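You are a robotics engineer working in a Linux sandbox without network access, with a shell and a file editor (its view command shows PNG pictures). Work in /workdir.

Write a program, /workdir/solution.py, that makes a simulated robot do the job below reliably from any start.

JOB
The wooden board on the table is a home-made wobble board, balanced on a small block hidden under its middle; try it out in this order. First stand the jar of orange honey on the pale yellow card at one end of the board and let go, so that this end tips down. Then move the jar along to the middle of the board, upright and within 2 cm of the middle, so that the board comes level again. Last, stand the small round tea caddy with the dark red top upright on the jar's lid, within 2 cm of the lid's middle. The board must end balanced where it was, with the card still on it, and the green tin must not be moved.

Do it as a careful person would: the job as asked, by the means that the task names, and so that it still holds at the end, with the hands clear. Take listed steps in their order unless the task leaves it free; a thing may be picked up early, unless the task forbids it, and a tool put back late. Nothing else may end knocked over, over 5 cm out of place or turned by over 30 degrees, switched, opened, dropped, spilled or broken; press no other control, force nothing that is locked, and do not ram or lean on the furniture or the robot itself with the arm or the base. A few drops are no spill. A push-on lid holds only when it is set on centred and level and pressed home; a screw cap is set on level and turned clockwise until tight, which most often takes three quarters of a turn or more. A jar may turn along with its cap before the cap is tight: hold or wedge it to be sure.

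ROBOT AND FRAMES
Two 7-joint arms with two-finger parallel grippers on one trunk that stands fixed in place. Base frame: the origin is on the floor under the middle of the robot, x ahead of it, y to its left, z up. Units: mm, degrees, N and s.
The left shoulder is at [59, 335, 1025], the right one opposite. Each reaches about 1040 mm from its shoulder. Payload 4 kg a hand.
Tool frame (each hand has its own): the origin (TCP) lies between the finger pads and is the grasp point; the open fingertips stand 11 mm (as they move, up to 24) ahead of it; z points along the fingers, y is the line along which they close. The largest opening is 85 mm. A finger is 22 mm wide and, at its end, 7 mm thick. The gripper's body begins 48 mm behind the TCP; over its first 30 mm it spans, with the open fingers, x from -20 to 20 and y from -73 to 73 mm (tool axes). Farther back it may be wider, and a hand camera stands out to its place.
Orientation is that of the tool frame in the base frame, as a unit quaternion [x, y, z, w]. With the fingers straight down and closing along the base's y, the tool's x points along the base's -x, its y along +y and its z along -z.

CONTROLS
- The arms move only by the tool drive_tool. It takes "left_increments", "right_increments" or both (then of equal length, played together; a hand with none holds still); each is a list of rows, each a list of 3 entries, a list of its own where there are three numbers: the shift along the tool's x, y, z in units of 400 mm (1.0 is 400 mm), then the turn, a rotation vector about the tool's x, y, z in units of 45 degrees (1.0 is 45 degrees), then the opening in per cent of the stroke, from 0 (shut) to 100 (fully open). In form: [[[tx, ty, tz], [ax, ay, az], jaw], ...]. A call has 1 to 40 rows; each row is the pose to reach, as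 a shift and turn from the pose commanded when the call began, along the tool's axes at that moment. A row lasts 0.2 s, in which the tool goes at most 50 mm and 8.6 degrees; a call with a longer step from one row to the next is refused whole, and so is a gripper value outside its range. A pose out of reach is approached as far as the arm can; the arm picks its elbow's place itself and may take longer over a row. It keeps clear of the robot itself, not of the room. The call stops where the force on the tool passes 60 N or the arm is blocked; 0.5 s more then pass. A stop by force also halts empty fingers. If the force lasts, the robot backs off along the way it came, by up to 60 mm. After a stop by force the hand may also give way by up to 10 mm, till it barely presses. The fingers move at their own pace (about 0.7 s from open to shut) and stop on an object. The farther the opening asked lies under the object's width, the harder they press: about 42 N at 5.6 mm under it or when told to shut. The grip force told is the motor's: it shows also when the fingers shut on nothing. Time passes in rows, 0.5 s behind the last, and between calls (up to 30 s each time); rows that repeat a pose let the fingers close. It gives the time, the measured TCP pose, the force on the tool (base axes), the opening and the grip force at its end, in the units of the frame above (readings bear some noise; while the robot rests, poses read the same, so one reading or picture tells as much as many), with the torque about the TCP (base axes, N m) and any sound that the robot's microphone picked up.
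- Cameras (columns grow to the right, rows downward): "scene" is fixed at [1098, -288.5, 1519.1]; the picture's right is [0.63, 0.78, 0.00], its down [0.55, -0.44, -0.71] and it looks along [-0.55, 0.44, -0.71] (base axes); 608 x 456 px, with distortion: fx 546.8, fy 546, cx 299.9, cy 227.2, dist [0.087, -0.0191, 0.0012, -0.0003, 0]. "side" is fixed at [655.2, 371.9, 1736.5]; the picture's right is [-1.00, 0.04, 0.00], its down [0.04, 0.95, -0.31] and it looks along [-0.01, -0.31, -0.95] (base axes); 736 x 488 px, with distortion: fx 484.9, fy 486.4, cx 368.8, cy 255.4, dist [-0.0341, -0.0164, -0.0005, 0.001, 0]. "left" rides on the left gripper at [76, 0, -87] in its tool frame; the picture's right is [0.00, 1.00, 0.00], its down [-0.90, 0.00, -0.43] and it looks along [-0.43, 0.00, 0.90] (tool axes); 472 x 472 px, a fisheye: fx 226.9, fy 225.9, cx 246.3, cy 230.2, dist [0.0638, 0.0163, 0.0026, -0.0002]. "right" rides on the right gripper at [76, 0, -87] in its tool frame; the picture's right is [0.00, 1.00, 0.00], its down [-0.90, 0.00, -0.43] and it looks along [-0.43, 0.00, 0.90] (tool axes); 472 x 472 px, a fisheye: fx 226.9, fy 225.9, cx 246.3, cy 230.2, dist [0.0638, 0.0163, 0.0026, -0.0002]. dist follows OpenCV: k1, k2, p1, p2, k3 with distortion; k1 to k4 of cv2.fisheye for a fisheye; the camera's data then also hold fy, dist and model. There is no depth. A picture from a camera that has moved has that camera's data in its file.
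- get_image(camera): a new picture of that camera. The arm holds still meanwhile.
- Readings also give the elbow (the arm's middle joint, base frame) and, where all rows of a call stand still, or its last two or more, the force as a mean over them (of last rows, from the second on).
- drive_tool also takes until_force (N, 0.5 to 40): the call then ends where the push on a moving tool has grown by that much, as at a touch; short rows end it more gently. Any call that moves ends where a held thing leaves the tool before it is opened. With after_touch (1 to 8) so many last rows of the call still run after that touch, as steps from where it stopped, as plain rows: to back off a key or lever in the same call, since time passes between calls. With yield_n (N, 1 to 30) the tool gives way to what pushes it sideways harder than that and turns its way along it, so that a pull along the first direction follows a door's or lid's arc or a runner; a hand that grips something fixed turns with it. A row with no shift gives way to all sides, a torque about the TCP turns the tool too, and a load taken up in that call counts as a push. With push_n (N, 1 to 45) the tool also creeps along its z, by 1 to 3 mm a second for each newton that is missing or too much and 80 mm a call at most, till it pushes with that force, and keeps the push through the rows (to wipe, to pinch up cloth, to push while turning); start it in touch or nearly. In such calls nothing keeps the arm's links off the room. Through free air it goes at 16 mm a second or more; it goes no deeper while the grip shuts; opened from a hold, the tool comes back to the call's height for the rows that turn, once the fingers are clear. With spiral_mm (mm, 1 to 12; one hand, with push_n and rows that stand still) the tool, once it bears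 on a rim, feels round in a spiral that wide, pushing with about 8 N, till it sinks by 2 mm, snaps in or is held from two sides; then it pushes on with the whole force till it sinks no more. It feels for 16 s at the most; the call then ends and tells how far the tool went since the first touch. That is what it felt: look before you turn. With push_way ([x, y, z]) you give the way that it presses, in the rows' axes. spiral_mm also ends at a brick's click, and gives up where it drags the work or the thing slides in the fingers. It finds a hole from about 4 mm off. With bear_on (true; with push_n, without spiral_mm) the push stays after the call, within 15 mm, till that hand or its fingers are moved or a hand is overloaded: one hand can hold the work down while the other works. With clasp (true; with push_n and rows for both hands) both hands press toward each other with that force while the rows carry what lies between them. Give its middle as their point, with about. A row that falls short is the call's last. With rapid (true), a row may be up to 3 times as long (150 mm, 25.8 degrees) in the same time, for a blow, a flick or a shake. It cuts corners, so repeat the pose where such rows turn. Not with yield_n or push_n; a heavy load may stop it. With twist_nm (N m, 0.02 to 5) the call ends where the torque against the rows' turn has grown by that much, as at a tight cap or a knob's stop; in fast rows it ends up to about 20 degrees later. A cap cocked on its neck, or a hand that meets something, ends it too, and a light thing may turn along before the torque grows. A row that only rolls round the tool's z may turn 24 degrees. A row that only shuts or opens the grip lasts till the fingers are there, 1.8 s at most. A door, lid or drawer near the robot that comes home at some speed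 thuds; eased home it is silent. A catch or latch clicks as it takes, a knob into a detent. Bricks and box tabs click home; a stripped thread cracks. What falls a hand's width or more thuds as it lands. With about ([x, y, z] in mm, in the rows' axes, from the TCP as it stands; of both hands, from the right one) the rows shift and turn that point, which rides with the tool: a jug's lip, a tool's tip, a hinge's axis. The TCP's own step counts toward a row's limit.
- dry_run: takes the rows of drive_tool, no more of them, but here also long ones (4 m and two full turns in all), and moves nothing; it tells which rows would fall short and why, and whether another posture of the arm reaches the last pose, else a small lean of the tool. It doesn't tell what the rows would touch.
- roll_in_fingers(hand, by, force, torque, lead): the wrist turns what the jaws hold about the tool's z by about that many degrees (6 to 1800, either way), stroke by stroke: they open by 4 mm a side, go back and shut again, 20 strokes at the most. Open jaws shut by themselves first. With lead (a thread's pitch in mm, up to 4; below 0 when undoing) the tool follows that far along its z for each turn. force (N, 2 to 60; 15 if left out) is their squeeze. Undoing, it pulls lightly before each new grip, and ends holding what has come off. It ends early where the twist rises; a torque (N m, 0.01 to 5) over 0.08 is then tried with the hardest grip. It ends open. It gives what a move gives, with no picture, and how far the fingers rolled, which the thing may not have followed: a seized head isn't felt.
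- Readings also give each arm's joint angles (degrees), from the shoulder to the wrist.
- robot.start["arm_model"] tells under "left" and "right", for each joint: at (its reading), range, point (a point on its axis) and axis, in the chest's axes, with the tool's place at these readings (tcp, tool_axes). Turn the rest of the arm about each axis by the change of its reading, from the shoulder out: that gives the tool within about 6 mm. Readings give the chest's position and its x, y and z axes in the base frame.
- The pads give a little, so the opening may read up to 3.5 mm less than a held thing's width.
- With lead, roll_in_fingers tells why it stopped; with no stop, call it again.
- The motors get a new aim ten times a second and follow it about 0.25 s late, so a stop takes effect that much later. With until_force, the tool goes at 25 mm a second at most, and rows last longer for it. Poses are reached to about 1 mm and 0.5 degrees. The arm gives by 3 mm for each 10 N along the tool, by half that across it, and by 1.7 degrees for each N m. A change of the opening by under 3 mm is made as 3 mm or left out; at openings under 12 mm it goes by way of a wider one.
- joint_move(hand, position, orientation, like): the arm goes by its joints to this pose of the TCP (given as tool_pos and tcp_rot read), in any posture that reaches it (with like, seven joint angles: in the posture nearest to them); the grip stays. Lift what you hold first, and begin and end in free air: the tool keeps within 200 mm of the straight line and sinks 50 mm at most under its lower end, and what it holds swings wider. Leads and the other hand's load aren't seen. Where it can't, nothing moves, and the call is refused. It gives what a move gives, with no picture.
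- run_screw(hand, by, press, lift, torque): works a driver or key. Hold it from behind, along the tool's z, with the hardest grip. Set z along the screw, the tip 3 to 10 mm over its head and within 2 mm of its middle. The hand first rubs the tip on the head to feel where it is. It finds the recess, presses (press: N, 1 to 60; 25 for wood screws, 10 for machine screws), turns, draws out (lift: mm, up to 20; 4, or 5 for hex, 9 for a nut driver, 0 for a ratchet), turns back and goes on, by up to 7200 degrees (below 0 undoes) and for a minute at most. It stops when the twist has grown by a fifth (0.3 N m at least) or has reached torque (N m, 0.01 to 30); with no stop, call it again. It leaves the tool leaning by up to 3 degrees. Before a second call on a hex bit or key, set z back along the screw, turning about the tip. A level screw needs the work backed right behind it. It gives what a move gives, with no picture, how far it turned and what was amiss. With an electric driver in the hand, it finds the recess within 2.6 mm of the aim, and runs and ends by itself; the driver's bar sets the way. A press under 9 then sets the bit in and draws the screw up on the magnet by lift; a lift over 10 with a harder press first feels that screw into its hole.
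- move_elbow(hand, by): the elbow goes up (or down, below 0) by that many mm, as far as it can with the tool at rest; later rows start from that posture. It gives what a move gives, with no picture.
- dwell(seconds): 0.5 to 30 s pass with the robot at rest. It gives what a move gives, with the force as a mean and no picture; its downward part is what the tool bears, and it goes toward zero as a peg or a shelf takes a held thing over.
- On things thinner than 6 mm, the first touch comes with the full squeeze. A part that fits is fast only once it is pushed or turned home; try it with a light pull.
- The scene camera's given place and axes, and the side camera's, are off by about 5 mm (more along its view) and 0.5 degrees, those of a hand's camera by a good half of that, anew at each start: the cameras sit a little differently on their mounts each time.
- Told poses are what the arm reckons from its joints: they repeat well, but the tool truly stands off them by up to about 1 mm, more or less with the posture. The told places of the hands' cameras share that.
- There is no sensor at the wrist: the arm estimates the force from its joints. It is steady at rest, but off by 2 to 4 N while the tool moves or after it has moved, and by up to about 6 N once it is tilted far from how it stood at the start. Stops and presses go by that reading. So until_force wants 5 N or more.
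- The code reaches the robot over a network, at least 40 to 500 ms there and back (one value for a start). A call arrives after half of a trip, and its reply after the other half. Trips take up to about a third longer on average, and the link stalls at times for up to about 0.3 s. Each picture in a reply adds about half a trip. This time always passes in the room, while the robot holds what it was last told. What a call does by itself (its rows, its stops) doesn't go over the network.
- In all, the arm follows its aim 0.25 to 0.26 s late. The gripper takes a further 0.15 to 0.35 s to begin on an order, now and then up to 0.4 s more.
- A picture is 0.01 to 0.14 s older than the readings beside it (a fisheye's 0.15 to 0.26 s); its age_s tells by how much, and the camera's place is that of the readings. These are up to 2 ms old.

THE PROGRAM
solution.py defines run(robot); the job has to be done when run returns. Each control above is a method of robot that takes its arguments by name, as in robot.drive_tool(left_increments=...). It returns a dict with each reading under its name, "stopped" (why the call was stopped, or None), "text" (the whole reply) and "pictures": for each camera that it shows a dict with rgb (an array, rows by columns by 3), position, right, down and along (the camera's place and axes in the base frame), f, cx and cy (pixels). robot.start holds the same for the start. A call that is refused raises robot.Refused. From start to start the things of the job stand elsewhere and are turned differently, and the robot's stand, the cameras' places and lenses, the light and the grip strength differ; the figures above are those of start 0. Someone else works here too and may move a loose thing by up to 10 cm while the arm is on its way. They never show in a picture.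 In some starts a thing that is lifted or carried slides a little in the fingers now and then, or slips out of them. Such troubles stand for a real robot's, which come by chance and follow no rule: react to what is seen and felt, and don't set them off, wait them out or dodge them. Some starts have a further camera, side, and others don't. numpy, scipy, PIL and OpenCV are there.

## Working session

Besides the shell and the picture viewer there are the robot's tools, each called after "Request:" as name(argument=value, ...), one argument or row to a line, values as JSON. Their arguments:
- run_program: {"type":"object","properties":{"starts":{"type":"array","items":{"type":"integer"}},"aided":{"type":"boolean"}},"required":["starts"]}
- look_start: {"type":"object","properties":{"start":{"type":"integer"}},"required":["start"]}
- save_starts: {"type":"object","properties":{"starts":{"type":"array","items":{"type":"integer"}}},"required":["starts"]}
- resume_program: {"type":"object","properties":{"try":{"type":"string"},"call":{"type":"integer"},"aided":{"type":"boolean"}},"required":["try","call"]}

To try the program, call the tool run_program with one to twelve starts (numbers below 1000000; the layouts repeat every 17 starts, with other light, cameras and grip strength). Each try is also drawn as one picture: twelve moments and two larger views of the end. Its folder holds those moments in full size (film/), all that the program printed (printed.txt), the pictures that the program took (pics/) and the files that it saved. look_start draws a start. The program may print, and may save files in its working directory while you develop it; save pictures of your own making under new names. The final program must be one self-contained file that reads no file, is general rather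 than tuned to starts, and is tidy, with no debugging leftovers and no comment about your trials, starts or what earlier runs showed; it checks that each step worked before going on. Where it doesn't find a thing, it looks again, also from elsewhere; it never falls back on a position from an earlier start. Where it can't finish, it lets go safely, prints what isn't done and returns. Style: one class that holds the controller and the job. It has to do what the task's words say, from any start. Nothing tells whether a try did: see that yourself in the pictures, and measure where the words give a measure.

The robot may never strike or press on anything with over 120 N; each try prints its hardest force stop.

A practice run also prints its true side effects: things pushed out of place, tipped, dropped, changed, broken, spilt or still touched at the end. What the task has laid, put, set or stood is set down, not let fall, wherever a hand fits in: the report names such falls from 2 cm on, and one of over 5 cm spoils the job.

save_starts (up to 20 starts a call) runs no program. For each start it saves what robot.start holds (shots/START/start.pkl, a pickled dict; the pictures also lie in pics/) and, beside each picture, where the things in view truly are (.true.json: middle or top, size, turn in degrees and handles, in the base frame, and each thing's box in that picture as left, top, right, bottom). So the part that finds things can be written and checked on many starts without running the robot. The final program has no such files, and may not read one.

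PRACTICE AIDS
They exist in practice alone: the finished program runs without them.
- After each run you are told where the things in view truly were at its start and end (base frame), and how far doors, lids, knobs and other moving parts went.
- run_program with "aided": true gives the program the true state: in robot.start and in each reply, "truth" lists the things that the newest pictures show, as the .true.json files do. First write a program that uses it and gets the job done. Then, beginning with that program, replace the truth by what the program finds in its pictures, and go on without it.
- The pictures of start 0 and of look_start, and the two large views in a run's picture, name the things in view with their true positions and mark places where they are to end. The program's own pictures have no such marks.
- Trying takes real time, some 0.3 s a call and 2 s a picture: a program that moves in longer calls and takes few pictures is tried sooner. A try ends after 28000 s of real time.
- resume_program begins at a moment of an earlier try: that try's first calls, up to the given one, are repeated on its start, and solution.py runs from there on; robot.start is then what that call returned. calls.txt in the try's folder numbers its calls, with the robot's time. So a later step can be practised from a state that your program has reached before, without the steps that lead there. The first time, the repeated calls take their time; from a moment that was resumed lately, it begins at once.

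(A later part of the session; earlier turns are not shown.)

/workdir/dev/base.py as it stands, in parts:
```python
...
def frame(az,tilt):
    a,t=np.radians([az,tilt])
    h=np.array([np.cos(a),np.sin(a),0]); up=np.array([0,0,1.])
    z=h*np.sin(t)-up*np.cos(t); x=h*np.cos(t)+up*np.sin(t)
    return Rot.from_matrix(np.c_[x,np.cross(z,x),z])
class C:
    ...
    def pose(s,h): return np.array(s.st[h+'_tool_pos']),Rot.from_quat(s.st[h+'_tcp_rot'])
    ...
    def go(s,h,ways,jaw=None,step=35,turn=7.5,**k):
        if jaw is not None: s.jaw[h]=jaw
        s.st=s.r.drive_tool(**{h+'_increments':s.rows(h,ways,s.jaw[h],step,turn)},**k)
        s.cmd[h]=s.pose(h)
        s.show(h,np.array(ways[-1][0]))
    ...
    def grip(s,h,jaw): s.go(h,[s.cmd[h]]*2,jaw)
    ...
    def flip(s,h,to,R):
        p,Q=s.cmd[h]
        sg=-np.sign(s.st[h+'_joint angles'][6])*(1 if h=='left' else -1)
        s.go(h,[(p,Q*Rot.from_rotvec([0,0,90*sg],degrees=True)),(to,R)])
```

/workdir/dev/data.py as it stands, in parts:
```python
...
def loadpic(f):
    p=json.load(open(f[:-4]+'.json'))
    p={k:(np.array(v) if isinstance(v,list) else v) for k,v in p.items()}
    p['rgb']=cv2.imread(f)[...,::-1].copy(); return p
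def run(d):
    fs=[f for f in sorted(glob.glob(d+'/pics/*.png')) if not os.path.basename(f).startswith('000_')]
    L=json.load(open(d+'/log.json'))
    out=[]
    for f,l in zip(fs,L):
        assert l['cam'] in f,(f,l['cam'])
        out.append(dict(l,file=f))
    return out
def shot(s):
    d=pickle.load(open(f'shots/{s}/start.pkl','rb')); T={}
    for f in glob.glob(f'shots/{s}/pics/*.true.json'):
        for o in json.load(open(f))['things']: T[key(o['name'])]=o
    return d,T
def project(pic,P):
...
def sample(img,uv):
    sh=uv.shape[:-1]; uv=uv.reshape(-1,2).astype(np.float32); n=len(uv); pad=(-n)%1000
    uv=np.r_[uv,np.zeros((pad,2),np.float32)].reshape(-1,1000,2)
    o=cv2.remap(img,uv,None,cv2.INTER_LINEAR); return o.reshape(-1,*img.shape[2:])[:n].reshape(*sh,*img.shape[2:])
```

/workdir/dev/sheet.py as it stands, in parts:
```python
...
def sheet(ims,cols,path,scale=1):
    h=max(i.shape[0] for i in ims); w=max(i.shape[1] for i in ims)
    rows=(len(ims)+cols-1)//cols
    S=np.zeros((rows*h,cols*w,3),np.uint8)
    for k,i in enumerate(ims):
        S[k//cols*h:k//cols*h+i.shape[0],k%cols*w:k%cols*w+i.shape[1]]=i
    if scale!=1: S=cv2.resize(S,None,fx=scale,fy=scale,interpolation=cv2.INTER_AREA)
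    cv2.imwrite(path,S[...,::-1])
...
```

View /workdir/dev/t.png

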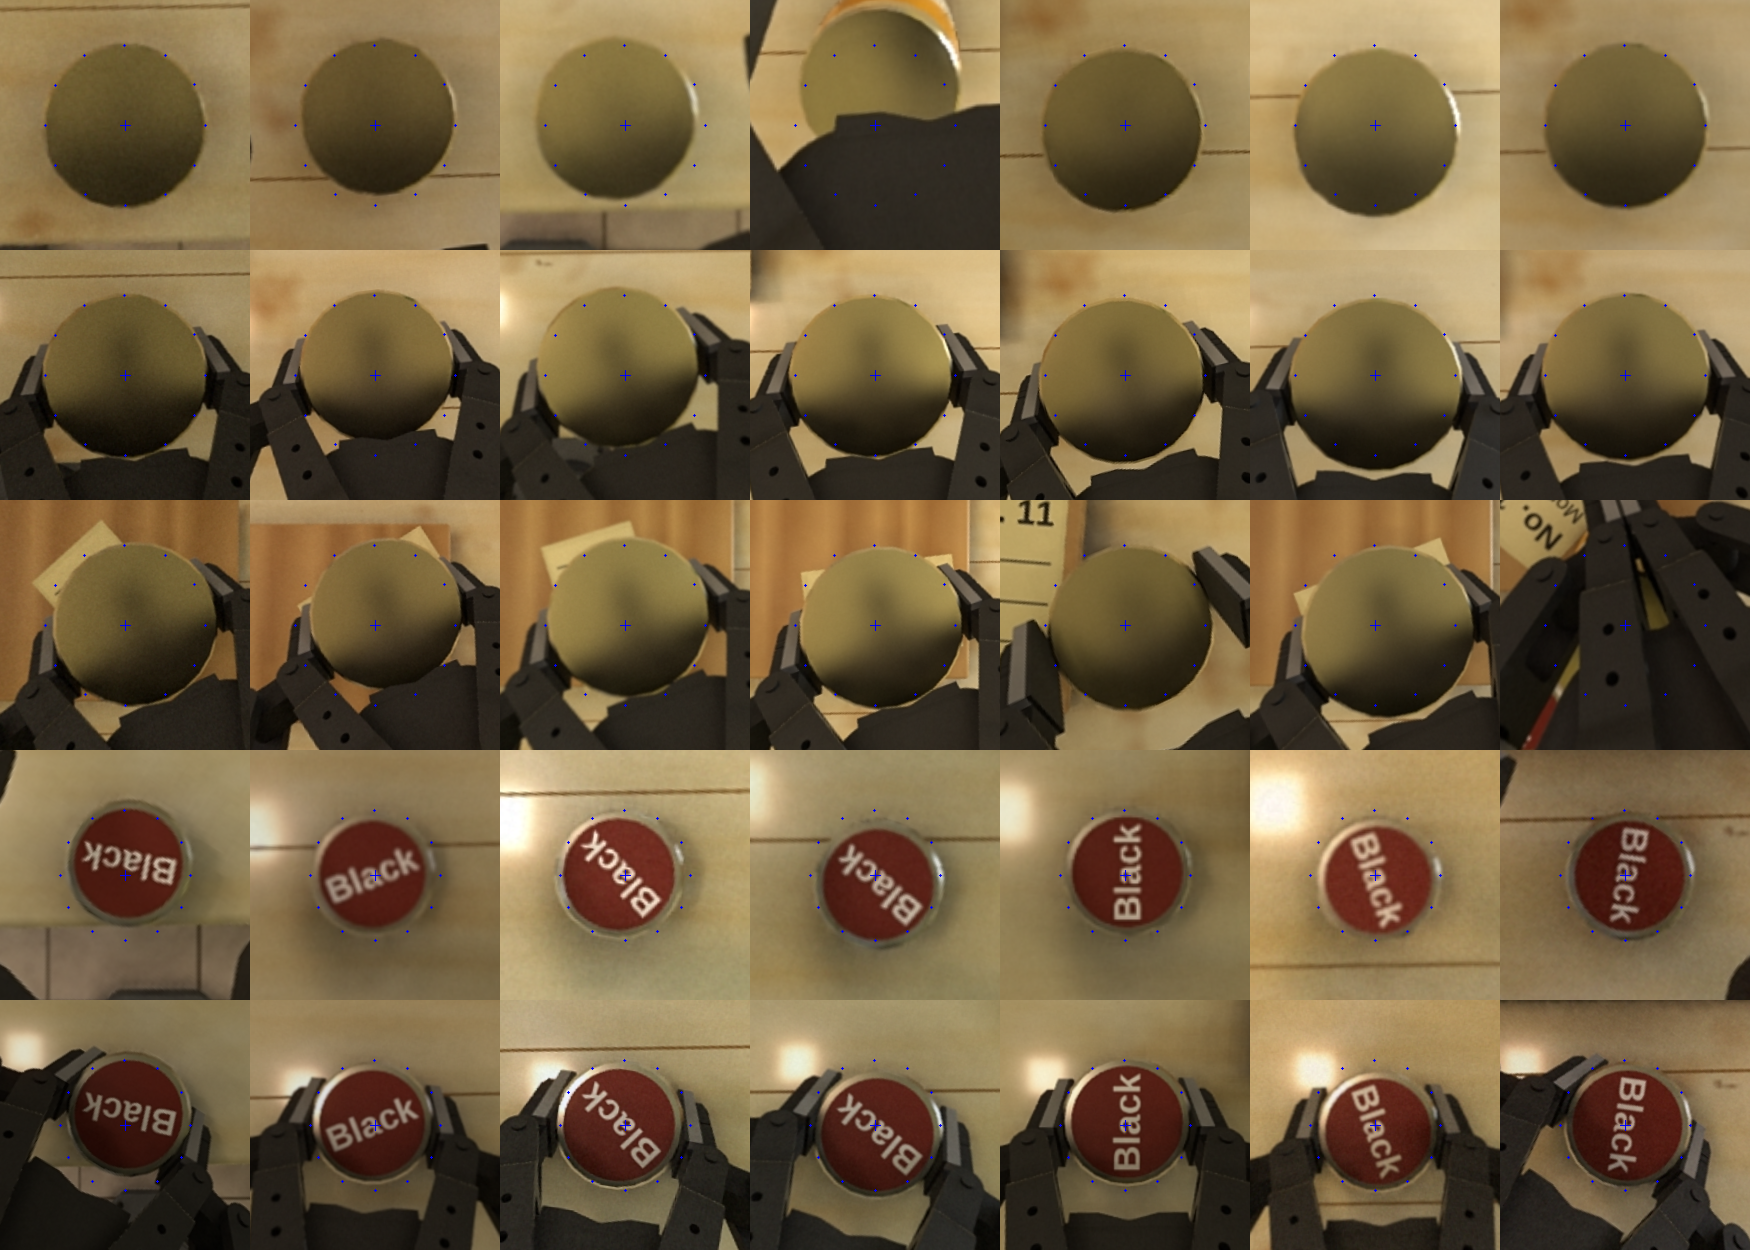

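```bash
cd /workdir; cat > dev/t2.py <<'E'
import sys; sys.path.insert(0,'dev')
from data import *; from sheet import sheet
from scipy.spatial.transform import Rotation as Rot
ims=[]
for s in (1,2,4,9):
    e=[e for e in run(f'runs/004_start{s}') if e['tag']=='survey' and e['cam']=='right'][0]
    pic=loadpic(e['file']); p=np.array(e['st']['right_tool_pos']); R=Rot.from_quat(e['st']['right_tcp_rot'])
    print(R.inv().apply(pic['position']-p),R.inv().apply(pic['along']),pic['f'],pic['cx'],pic['cy'],pic['rgb'].shape)
    k=4; x0,y0=120,235
    im=cv2.resize((255*(pic['rgb'][y0:y0+150,x0:x0+250]/255.)**.7).astype(np.uint8),None,fx=k,fy=k,interpolation=cv2.INTER_CUBIC)
    for sg in(-1,1):
        for x in(-11,11):
            for y in (42.6,49.6):
                for z in(11,-26):
                    u=project(pic,p+R.apply([x,sg*y,z])); cv2.circle(im,(int((u[0]-x0+.5)*k),int((u[1]-y0+.5)*k)),2,(255,0,0) if x>0 else (0,0,255),-1)
    ims.append(im)
sheet(ims,2,'dev/t.png')
E
python3 dev/t2.py; grep -B3 -A3 MOVED runs/004_start5/printed.txt | cut -c1-120
```

```text
[ 76.03553037   0.21349782 -87.20075997] [-4.29051974e-01 -1.93449716e-04  9.03327153e-01] 226.9 246.3 230.2 (472, 472, 3)
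[ 76.9743024   -0.20975443 -86.8196566 ] [-4.29997084e-01  2.70779342e-04  9.02815338e-01] 226.9 246.3 230.2 (472, 472, 3)
[ 76.55763698  -0.65910621 -87.14943373] [-4.30679591e-01 -2.36430256e-04  9.02542572e-01] 226.9 246.3 230.2 (472, 472, 3)
[ 7.62750283e+01 -5.73393109e-02 -8.73007834e+01] [-0.43167926  0.00121082  0.90203868] 226.9 246.3 230.2 (472, 472, 3)
r [ 723. -288.  888.] None 16.2 [722.7, -288.2, 888.5] F [-0.2, -1.5, -0.5] w 85.2 0.1 
         jar [664.0, -271.0, 795.0] 177.0 0
         jar [651.0, -268.0, 795.0] 177.0 0
MOVED jar
r [ 651. -268.  888.] None 17.9 [651.2, -268.5, 887.8] F [0.9, -0.5, -0.2] w 85.2 0.0 
         jar [644.0, -265.0, 795.0] 177.0 0
MOVED jar
r [ 644. -265.  888.] None 19.2 [644.5, -265.0, 888.3] F [0.4, -1.2, 1.3] w 85.2 0.1 
r [ 644. -265.  818.] None 22.9 [644.3, -264.6, 817.8] F [0.7, -0.2, -0.1] w 85.2 0.1 
r [ 644. -265.  818.] None 25.0 [644.3, -265.0, 818.6] F [-0.2, -0.1, 0.5] w 69.3 38.4 
```

View /workdir/dev/t.png

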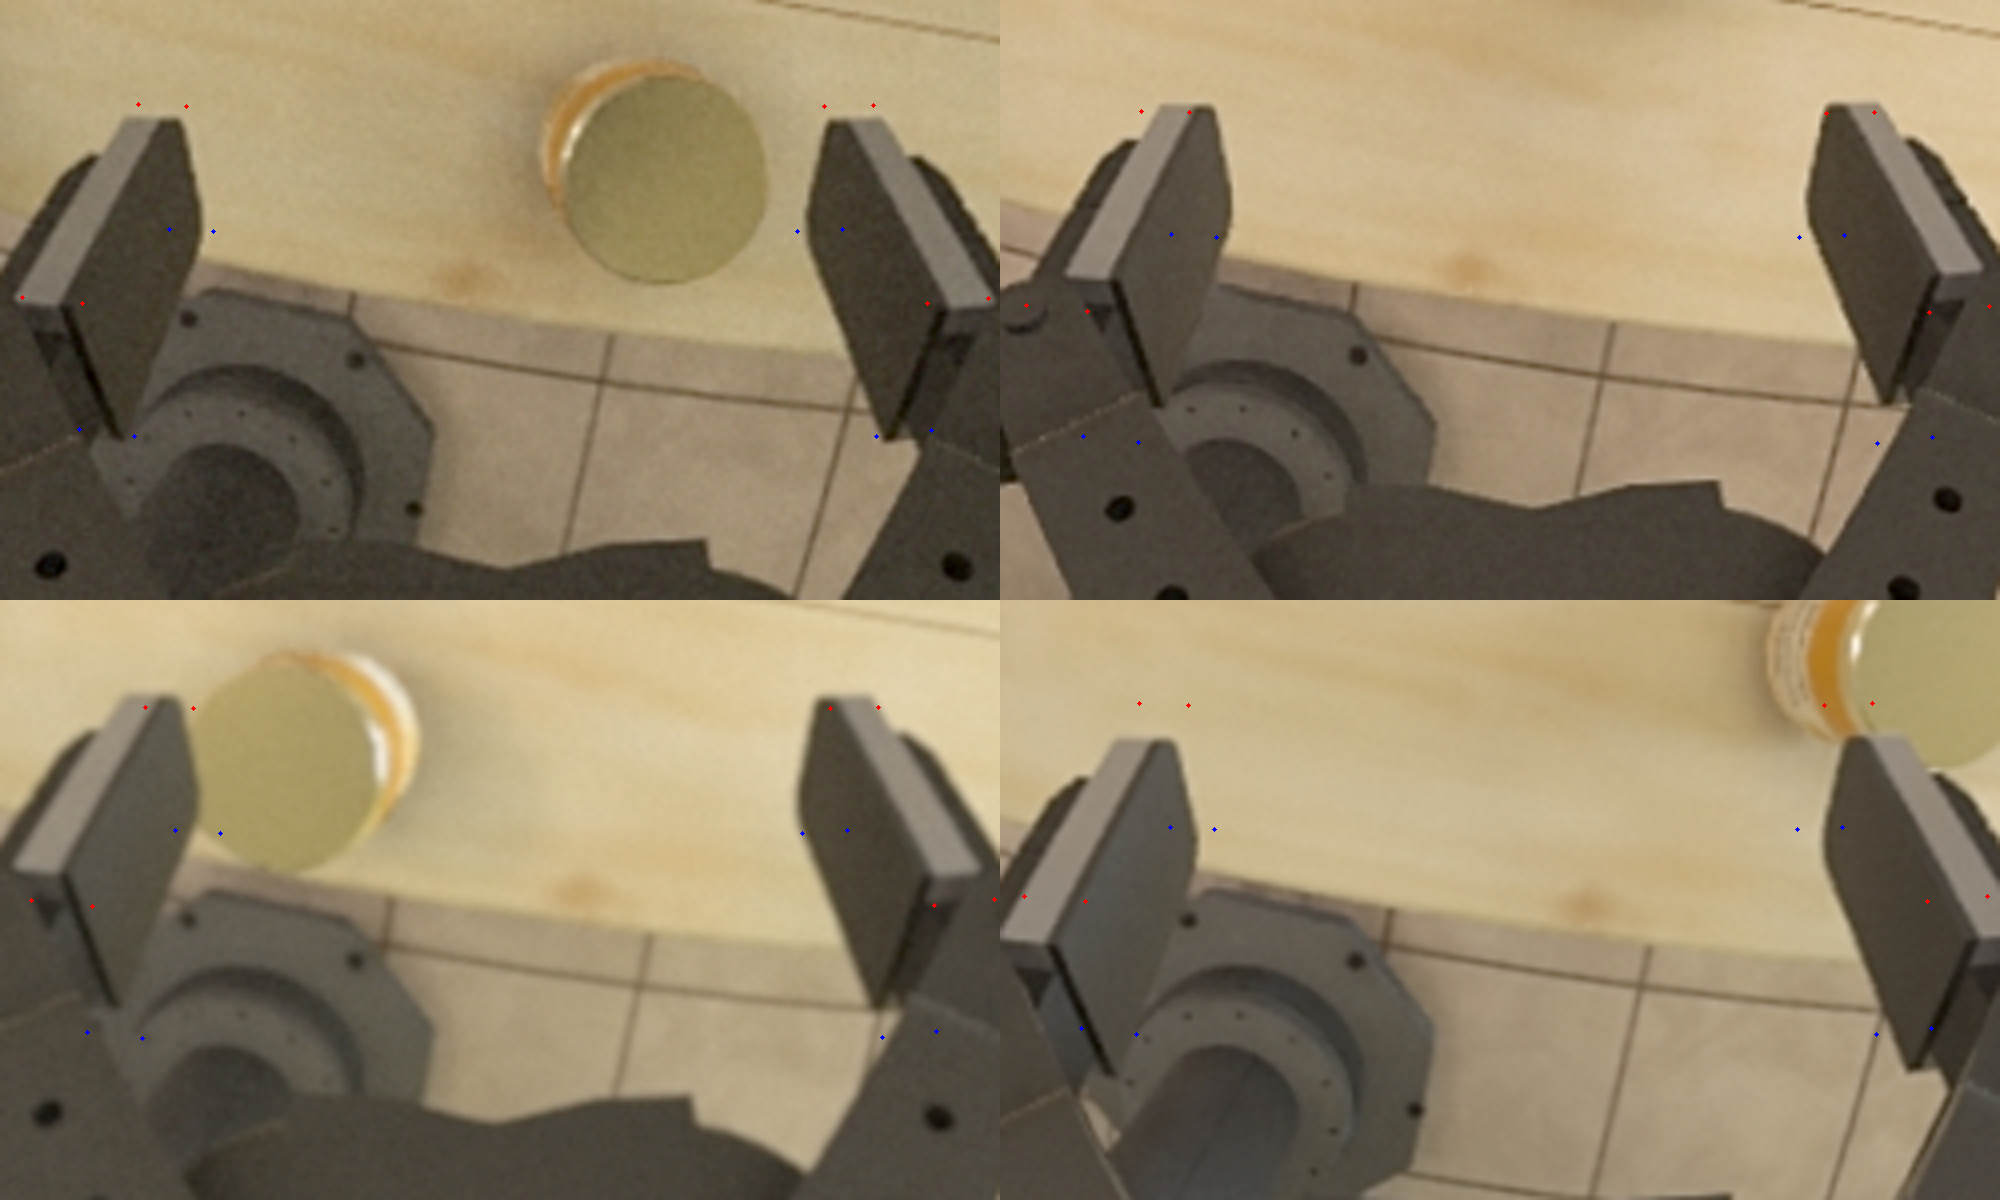

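Request:
save_starts(
  starts=[101,102,103,104,105,106,107,108,109,110,111,112,113,114,115,116,117,118,119,120],
)

```text
shots/101: start.pkl, pics/000_scene.true.json, pics/000_right.true.json, pics/000_left.true.json, pics/000_side.true.json
shots/102: start.pkl, pics/000_scene.true.json, pics/000_right.true.json, pics/000_left.true.json, pics/000_side.true.json
shots/103: start.pkl, pics/000_scene.true.json, pics/000_right.true.json, pics/000_left.true.json, pics/000_side.true.json
shots/104: start.pkl, pics/000_scene.true.json, pics/000_right.true.json, pics/000_left.true.json, pics/000_side.true.json
shots/105: start.pkl, pics/000_scene.true.json, pics/000_right.true.json, pics/000_left.true.json, pics/000_side.true.json
shots/106: start.pkl, pics/000_scene.true.json, pics/000_right.true.json, pics/000_left.true.json, pics/000_side.true.json
shots/107: start.pkl, pics/000_scene.true.json, pics/000_right.true.json, pics/000_left.true.json, pics/000_side.true.json
shots/108: start.pkl, pics/000_scene.true.json, pics/000_right.true.json, pics/000_left.true.json, pics/000_side.true.json
shots/109: start.pkl, pics/000_scene.true.json, pics/000_right.true.json, pics/000_left.true.json, pics/000_side.true.json
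shots/110: start.pkl, pics/000_scene.true.json, pics/000_right.true.json, pics/000_left.true.json, pics/000_side.true.json
shots/111: start.pkl, pics/000_scene.true.json, pics/000_right.true.json, pics/000_left.true.json, pics/000_side.true.json
shots/112: start.pkl, pics/000_scene.true.json, pics/000_right.true.json, pics/000_left.true.json, pics/000_side.true.json
shots/113: start.pkl, pics/000_scene.true.json, pics/000_right.true.json, pics/000_left.true.json, pics/000_side.true.json
shots/114: start.pkl, pics/000_scene.true.json, pics/000_right.true.json, pics/000_left.true.json, pics/000_side.true.json
shots/115: start.pkl, pics/000_scene.true.json, pics/000_right.true.json, pics/000_left.true.json, pics/000_side.true.json
shots/116: start.pkl, pics/000_scene.true.json, pics/000_right.true.json, pics/000_left.true.json, pics/000_side.true.json
shots/117: start.pkl, pics/000_scene.true.json, pics/000_right.true.json, pics/000_left.true.json, pics/000_side.true.json
shots/118: start.pkl, pics/000_scene.true.json, pics/000_right.true.json, pics/000_left.true.json, pics/000_side.true.json
shots/119: start.pkl, pics/000_scene.true.json, pics/000_right.true.json, pics/000_left.true.json, pics/000_side.true.json
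shots/120: start.pkl, pics/000_scene.true.json, pics/000_right.true.json, pics/000_left.true.json, pics/000_side.true.json
```

```bash
cd /workdir; cat > dev/t3.py <<'E'
import sys; sys.path.insert(0,'dev')
from data import *; from sheet import sheet
np.set_printoptions(precision=2,suppress=True,linewidth=160)
def feat(pic):
    L=np.log(cv2.GaussianBlur(pic['rgb'].astype(np.float32),(0,0),.7)+10)
    X,Y=np.meshgrid(np.arange(560,1100,20),np.arange(-500,500,20)); P=np.stack([X,Y,0*X+750],-1).reshape(-1,3)
    P=P[((P-pic['position'])@pic['along'])/np.linalg.norm(P-pic['position'],axis=1)>.6]
    v=sample(L,project(pic,P)); v=v[v[:,0]>np.log(90)]
    t=np.median(v,0); F=L-t
    return np.dstack([F.mean(2),F[...,0]-F[...,1],F[...,1]-F[...,2]]).astype(np.float32),np.exp(t)-10
S={k:[] for k in('caddy','honey','board','card','tin','table')}
for s in sorted(map(int,os.listdir('shots'))):
    d,T=shot(s)
    if s>100: print(s,list(d['pictures']),T['board']['centre'],T['card']['centre'],T['jar']['centre'],T['caddy']['centre'],d['pictures']['scene']['rgb'].shape,d['pictures']['left']['rgb'].shape,d['pictures']['left']['model'])
    for c in('scene','side'):
        if c not in d['pictures']: continue
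        pic=d['pictures'][c]; F,t=feat(pic); S['table'].append(t)
        def add(k,P):
            uv=project(pic,P)
            if (uv>2).all() and (uv<np.array(F.shape[1::-1])-2).all(): S[k].append(np.median(sample(F,uv),0))
        a=np.linspace(0,6.28,20); ring=np.c_[np.cos(a),np.sin(a),0*a]
        add('caddy',np.array(T['caddy']['centre'])+[0,0,20]+ring*13)
        j=np.array(T['jar']['centre']); v=pic['position']-j; b=np.arctan2(v[1],v[0])+np.linspace(-.8,.8,9)
        if np.hypot(*v[:2])>.5*v[2]: add('honey',j+[0,0,22]+np.c_[np.cos(b),np.sin(b),0*b]*34)
        add('board',np.array(T['board']['centre'])+[0,70,7]+ring*45)
        add('card',np.array(T['card']['centre'])+ring*30)
for k,v in S.items(): print(k,len(v)); print(np.percentile(v,[0,5,50,95,100],axis=0).T)
E
python3 dev/t3.py
```

```text
101 ['scene', 'right', 'left', 'side'] [780.0, 50.0, 771.0] [812.0, -26.0, 778.0] [867.0, -350.0, 795.0] [603.0, 534.0, 770.0] (456, 608, 3) (472, 472, 3) fisheye
102 ['scene', 'right', 'left', 'side'] [780.0, 50.0, 771.0] [783.0, 0.0, 778.0] [700.0, -153.0, 795.0] [779.0, 402.0, 770.0] (456, 608, 3) (472, 472, 3) fisheye
103 ['scene', 'right', 'left', 'side'] [780.0, 0.0, 771.0] [772.0, -25.0, 778.0] [586.0, -272.0, 795.0] [533.0, 47.0, 770.0] (456, 608, 3) (472, 472, 3) fisheye
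104 ['scene', 'right', 'left', 'side'] [780.0, 0.0, 771.0] [798.0, -69.0, 778.0] [695.0, -262.0, 795.0] [777.0, 284.0, 770.0] (456, 608, 3) (472, 472, 3) fisheye
105 ['scene', 'right', 'left', 'side'] [780.0, 100.0, 771.0] [763.0, 64.0, 778.0] [800.0, -233.0, 795.0] [887.0, 294.0, 770.0] (456, 608, 3) (472, 472, 3) fisheye
106 ['scene', 'right', 'left', 'side'] [780.0, -50.0, 771.0] [761.0, -70.0, 778.0] [566.0, -157.0, 795.0] [752.0, 224.0, 770.0] (456, 608, 3) (472, 472, 3) fisheye
107 ['scene', 'right', 'left', 'side'] [780.0, -50.0, 771.0] [751.0, -104.0, 778.0] [723.0, -288.0, 795.0] [625.0, 157.0, 770.0] (456, 608, 3) (472, 472, 3) fisheye
108 ['scene', 'right', 'left', 'side'] [780.0, 50.0, 771.0] [780.0, -30.0, 778.0] [673.0, -171.0, 795.0] [720.0, 337.0, 770.0] (456, 608, 3) (472, 472, 3) fisheye
109 ['scene', 'right', 'left', 'side'] [780.0, -50.0, 771.0] [771.0, -95.0, 778.0] [611.0, -307.0, 795.0] [582.0, -55.0, 770.0] (456, 608, 3) (472, 472, 3) fisheye
110 ['scene', 'right', 'left', 'side'] [780.0, 0.0, 771.0] [748.0, -71.0, 778.0] [761.0, -364.0, 795.0] [834.0, 291.0, 770.0] (456, 608, 3) (472, 472, 3) fisheye
111 ['scene', 'right', 'left', 'side'] [780.0, -50.0, 771.0] [754.0, -88.0, 778.0] [637.0, -353.0, 795.0] [686.0, 357.0, 770.0] (456, 608, 3) (472, 472, 3) fisheye
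112 ['scene', 'right', 'left', 'side'] [780.0, 0.0, 771.0] [796.0, -82.0, 778.0] [647.0, -266.0, 795.0] [544.0, 85.0, 770.0] (456, 608, 3) (472, 472, 3) fisheye
113 ['scene', 'right', 'left', 'side'] [780.0, -50.0, 771.0] [765.0, -89.0, 778.0] [673.0, -282.0, 795.0] [621.0, -50.0, 770.0] (456, 608, 3) (472, 472, 3) fisheye
114 ['scene', 'right', 'left', 'side'] [780.0, 50.0, 771.0] [821.0, -2.0, 778.0] [739.0, -212.0, 795.0] [538.0, 451.0, 770.0] (456, 608, 3) (472, 472, 3) fisheye
115 ['scene', 'right', 'left', 'side'] [780.0, -50.0, 771.0] [755.0, -130.0, 778.0] [667.0, -383.0, 795.0] [565.0, 151.0, 770.0] (456, 608, 3) (472, 472, 3) fisheye
116 ['scene', 'right', 'left', 'side'] [780.0, -50.0, 771.0] [765.0, -75.0, 778.0] [652.0, -262.0, 795.0] [672.0, 335.0, 770.0] (456, 608, 3) (472, 472, 3) fisheye
117 ['scene', 'right', 'left', 'side'] [780.0, 0.0, 771.0] [745.0, -36.0, 778.0] [747.0, -219.0, 795.0] [764.0, 497.0, 770.0] (456, 608, 3) (472, 472, 3) fisheye
118 ['scene', 'right', 'left', 'side'] [780.0, 50.0, 771.0] [812.0, -26.0, 778.0] [867.0, -350.0, 795.0] [603.0, 534.0, 770.0] (456, 608, 3) (472, 472, 3) fisheye
119 ['scene', 'right', 'left', 'side'] [780.0, 50.0, 771.0] [783.0, 0.0, 778.0] [700.0, -153.0, 795.0] [779.0, 402.0, 770.0] (456, 608, 3) (472, 472, 3) fisheye
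120 ['scene', 'right', 'left', 'side'] [780.0, 0.0, 771.0] [772.0, -25.0, 778.0] [586.0, -272.0, 795.0] [533.0, 47.0, 770.0] (456, 608, 3) (472, 472, 3) fisheye
caddy 74
[[-1.08 -1.01 -0.81 -0.28 -0.18]
 [ 0.02  0.14  0.46  0.7   0.76]
 [-0.17 -0.12 -0.06 -0.01  0.04]]
honey 39
[[-0.87 -0.86 -0.54 -0.14 -0.12]
 [ 0.02  0.05  0.23  0.33  0.35]
 [ 0.02  0.07  0.85  1.24  1.31]]
board 74
[[-0.47 -0.46 -0.42 -0.35 -0.27]
 [ 0.14  0.15  0.18  0.19  0.2 ]
 [ 0.1   0.14  0.22  0.26  0.28]]
card 74
[[-0.1  -0.05  0.01  0.05  0.06]
 [-0.02 -0.02 -0.01 -0.    0.01]
 [ 0.05  0.05  0.07  0.1   0.1 ]]
tin 0Traceback (most recent call last):
  File "/workdir/dev/t3.py", line 27, in <module>
    for k,v in S.items(): print(k,len(v)); print(np.percentile(v,[0,5,50,95,100],axis=0).T)
                                                 ~~~~~~~~~~~~~^^^^^^^^^^^^^^^^^^^^^^^^^^
    return _quantile_unchecked(
        a, q, axis, out, overwrite_input, method, keepdims, weights)
    return _ureduce(a,
                    func=_quantile_ureduce_func,
    ...<5 lines>...
                    overwrite_input=overwrite_input,
                    method=method)
    r = func(a, **kwargs)
    result = _quantile(arr,
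                       quantiles=q,
    ...<2 lines>...
                       out=out,
                       weights=wgt)
    slices_having_nans = np.isnan(arr[-1, ...])
                                  ~~~^^^^^^^^^
IndexError: index -1 is out of bounds for axis 0 with size 0
```

```bash
cd /workdir; cat > dev/t4.py <<'E'
import sys; sys.path.insert(0,'dev')
exec(open('dev/t3.py').read().split("S={k")[0])
ims=[]
pics=[loadpic([e for e in run(f'runs/004_start{s}') if e['tag']==t and e['cam']==c][0]['file']) for s,t,c in((2,'survey','right'),(9,'tipped','right'),(4,'survey','left'),(5,'end','left'))]
for pic in pics:
    F,t=feat(pic); ims+=[pic['rgb']]
    ims+=[np.repeat(np.clip(128+F[...,1:2]*400,0,255).astype(np.uint8),3,2),np.repeat(np.clip(100+F[...,2:3]*130,0,255).astype(np.uint8),3,2)]
sheet([ims[i] for i in (0,3,6,9,1,4,7,10,2,5,8,11)],4,'dev/t.png')
E
python3 dev/t4.py
```

```text
(no output)
```

View /workdir/dev/t.png

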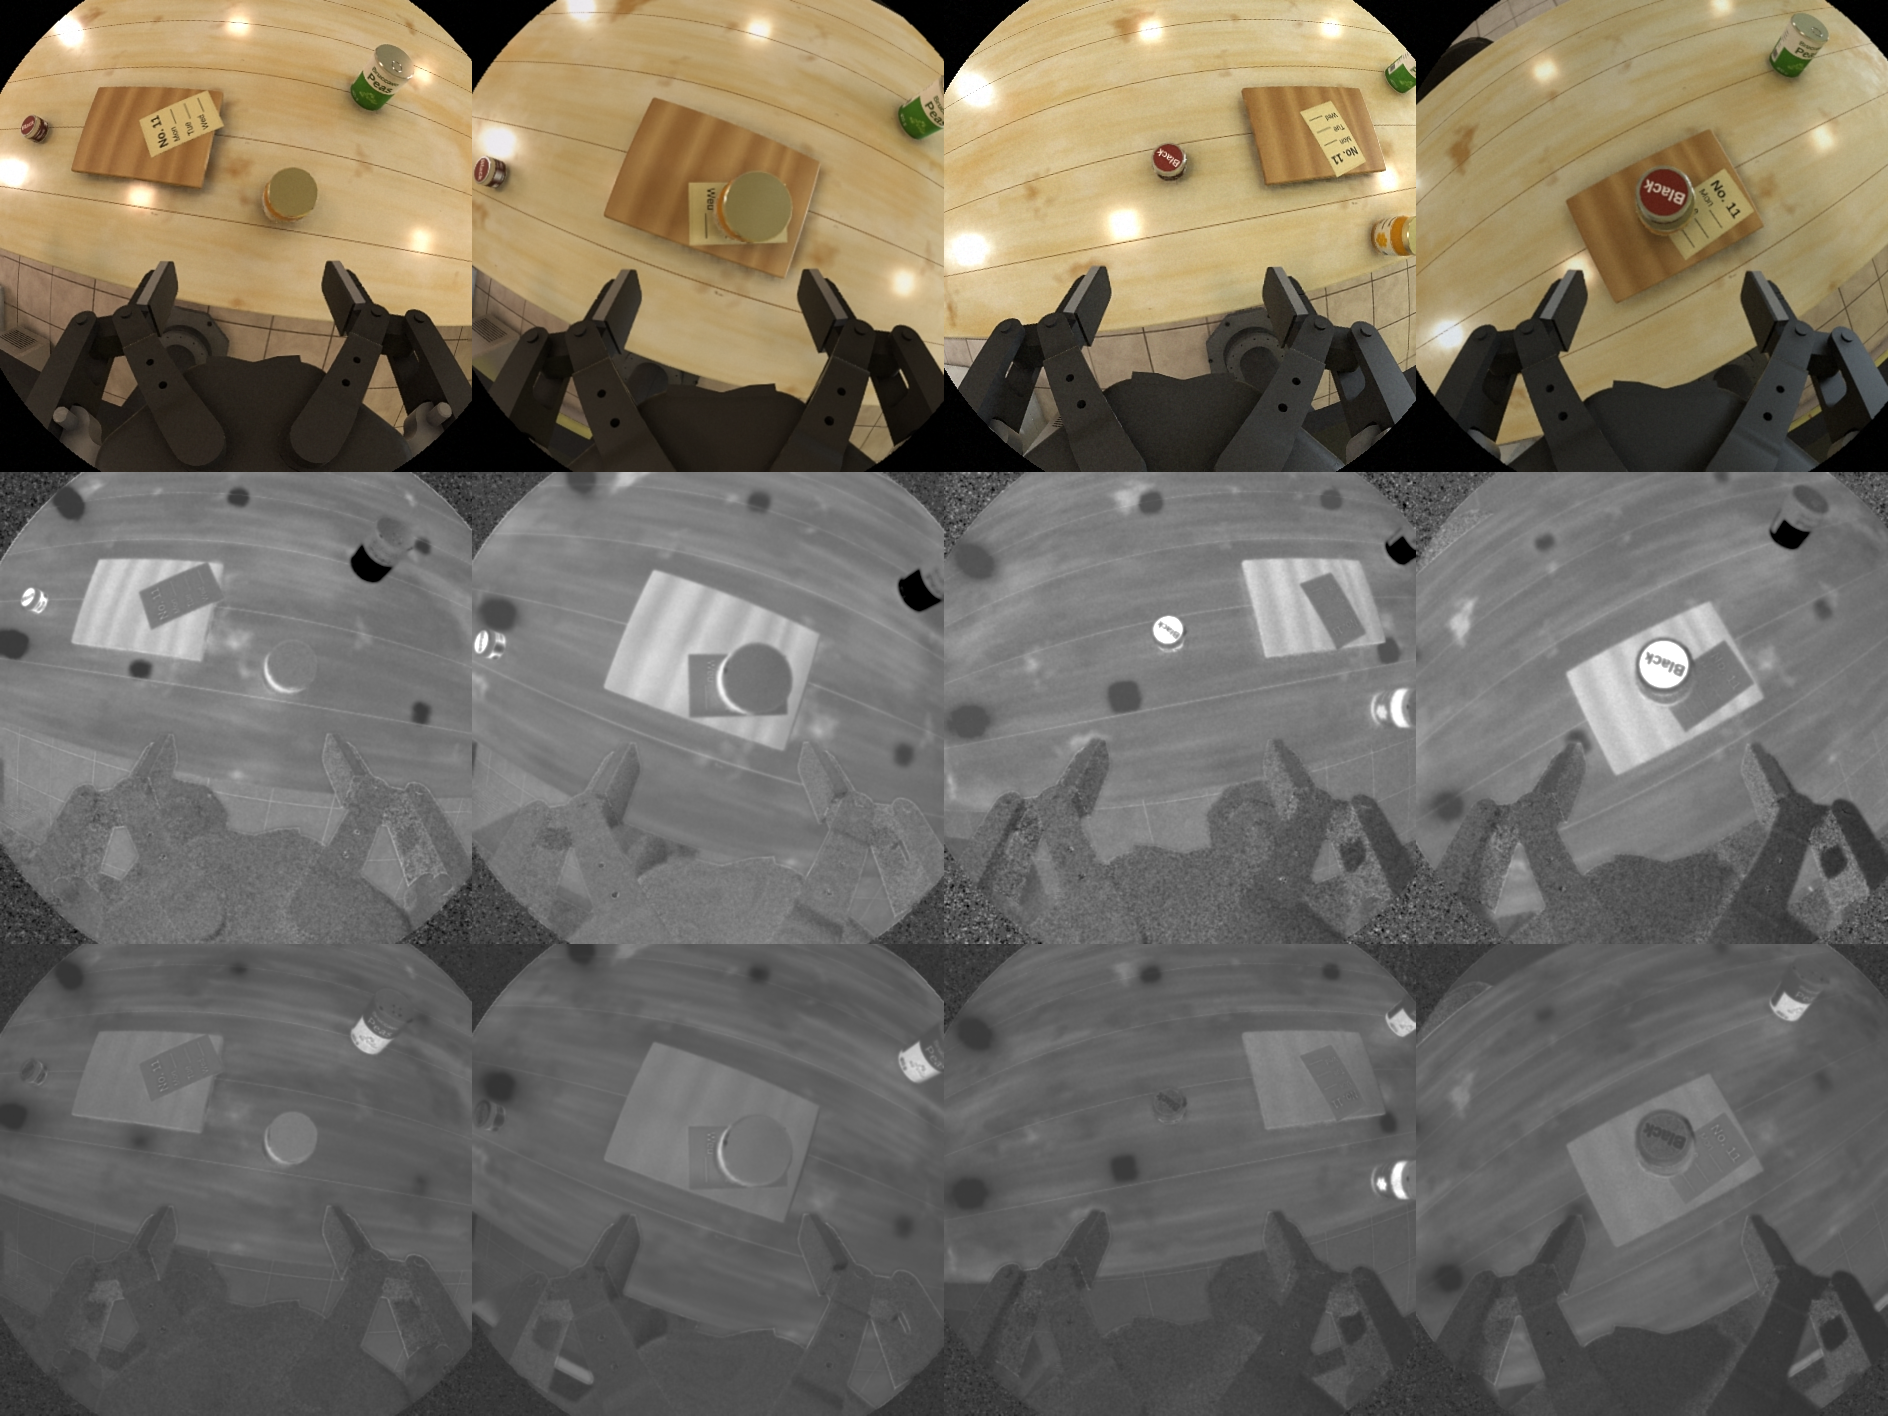

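```bash
cd /workdir; cat dev/base.py > solution.py; cat >> solution.py <<'E'
Z=np.array([0,0,1.])
SH={'left':np.array([59,335.]),'right':np.array([59,-335.])}
def az(h,p): d=np.array(p[:2])-SH[h]; return np.degrees(np.arctan2(d[1],d[0]))
class D(C):
    last={}; out=open('out.txt','w'); tag=''
    def show(s,h,w=''):
        s.note(s.st)
        p,R=s.pose(h); o=s.last.get('jar')
        if o and s.tag: print(s.tag,s.st['clock'],'p',p,'miss',p-w if len(w) else '','rel',np.array(o['centre'])-p,o['tilt'],'w',s.st[h+'_gripper_width'],s.st[h+'_grip_force'],'F',s.st[h+'_force'],(s.st['stopped'] or '')[:17],file=s.out,flush=True)
    def note(s,r):
        for o in r.get('truth',[]):
            k=[k for k in('jar','card','board','caddy','tin') if k in o['name']][0]
            s.last[k]=o
def run(robot):
    c=D(robot); c.note(robot.start); h='right'
    j=np.array(c.last['jar']['centre']); R=frame(az(h,j),30)
    c.flip(h,[*j[:2],1000],R)
    c.note(robot.get_image(camera=h))
    g=j+Z*(45-29)
    c.go(h,[(g+Z*70,R)],100)
    c.tag='deep'; c.go(h,[(g-Z*14,R)],step=3,until_force=6)
    c.tag=''; c.go(h,[(g,R)]); c.tag='grip'; c.grip(h,66); robot.get_image(camera=h)
    c.go(h,[(g+Z*10,R)],step=5)
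    for k,th in enumerate((2,2,2.5,2.5,3,3,4,4)):
        c.tag=f'free {th}'; c.go(h,[(g+Z*10+[0,-80*(1-k%2),0],R)],step=5,until_force=th)
    for th in (3,4):
        c.tag=''; c.go(h,[(g+Z*4,R)],step=8)
        c.tag=f'ramp {th}'; c.go(h,[(g-Z*6+[0,-100,0],R)],step=5,until_force=th)
        c.tag=''; c.go(h,[(c.cmd[h][0]+Z*10,R)],step=8)
    c.go(h,[(g+Z*6,R)],step=8)
    rows=c.rows(h,[(g+Z*6+[0,-100,0],R)],66,5)
    for r in rows[5:6]: r[2]=90
    c.tag='drop'; c.st=robot.drive_tool(right_increments=rows,until_force=3); c.show(h)
E
```

```text
(no output)
```

Request:
run_program(
  starts=[0,1,4],
  aided=true,
)

```text
start 0: the program ran to its end; ended at 35 s after 24 calls; force stops 0; side effects: jar honey is still touched; picture: runs/007_start0/film.png
truly, at the start (base frame, mm): sealed jar of orchard honey middle [700.0, -153.0, 795.0], turned -130.0 degrees; time card 11 middle [783.0, 0.0, 778.0], turned 137.0 degrees; bread board middle [780.0, 50.0, 771.0], turned 180.0 degrees; caddy of black tea middle [779.0, 402.0, 770.0], turned 130.0 degrees
truly, at the end (base frame, mm): sealed jar of orchard honey middle [704.0, -154.0, 795.0], turned -128.0 degrees; time card 11 middle [783.0, 0.0, 778.0], turned 137.0 degrees; bread board middle [780.0, 50.0, 771.0], turned 180.0 degrees; caddy of black tea middle [779.0, 402.0, 770.0], turned 130.0 degrees; tin of peas middle [950.0, -312.0, 805.0], turned 180.0 degrees

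start 1: the program ran to its end; ended at 54 s after 24 calls; force stops 0; side effects: jar honey is still touched; picture: runs/007_start1/film.png
truly, at the start (base frame, mm): sealed jar of orchard honey middle [586.0, -272.0, 795.0], turned -130.0 degrees; time card 11 middle [772.0, -25.0, 778.0], turned 132.0 degrees; bread board middle [780.0, 0.0, 771.0], turned 180.0 degrees; caddy of black tea middle [533.0, 47.0, 770.0], turned 79.0 degrees
truly, at the end (base frame, mm): sealed jar of orchard honey middle [587.0, -295.0, 795.0], turned -135.0 degrees; time card 11 middle [772.0, -25.0, 778.0], turned 132.0 degrees; bread board middle [780.0, 0.0, 771.0], turned 180.0 degrees; caddy of black tea middle [533.0, 47.0, 770.0], turned 79.0 degrees; tin of peas middle [950.0, -361.0, 805.0], turned 180.0 degrees

start 4: the program ran to its end; ended at 40 s after 24 calls; force stops 0; side effects: jar honey is still touched; picture: runs/007_start4/film.png
truly, at the start (base frame, mm): sealed jar of orchard honey middle [566.0, -157.0, 795.0], turned 75.0 degrees; time card 11 middle [761.0, -70.0, 778.0], turned 107.0 degrees; bread board middle [780.0, -50.0, 771.0], turned -180.0 degrees; caddy of black tea middle [752.0, 224.0, 770.0], turned 44.0 degrees
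truly, at the end (base frame, mm): sealed jar of orchard honey middle [567.0, -165.0, 801.0], turned 75.0 degrees; time card 11 middle [761.0, -70.0, 778.0], turned 107.0 degrees; bread board middle [780.0, -50.0, 771.0], turned -180.0 degrees; caddy of black tea middle [752.0, 224.0, 770.0], turned 44.0 degrees; tin of peas middle [920.0, -350.0, 805.0], turned -180.0 degrees
```

```bash
cd /workdir; cat runs/006_start*/out.txt | sed 's/  */ /g; s/stopped in row/STOP/'
```

```text
cat: 'runs/006_start*/out.txt': No such file or directory
```

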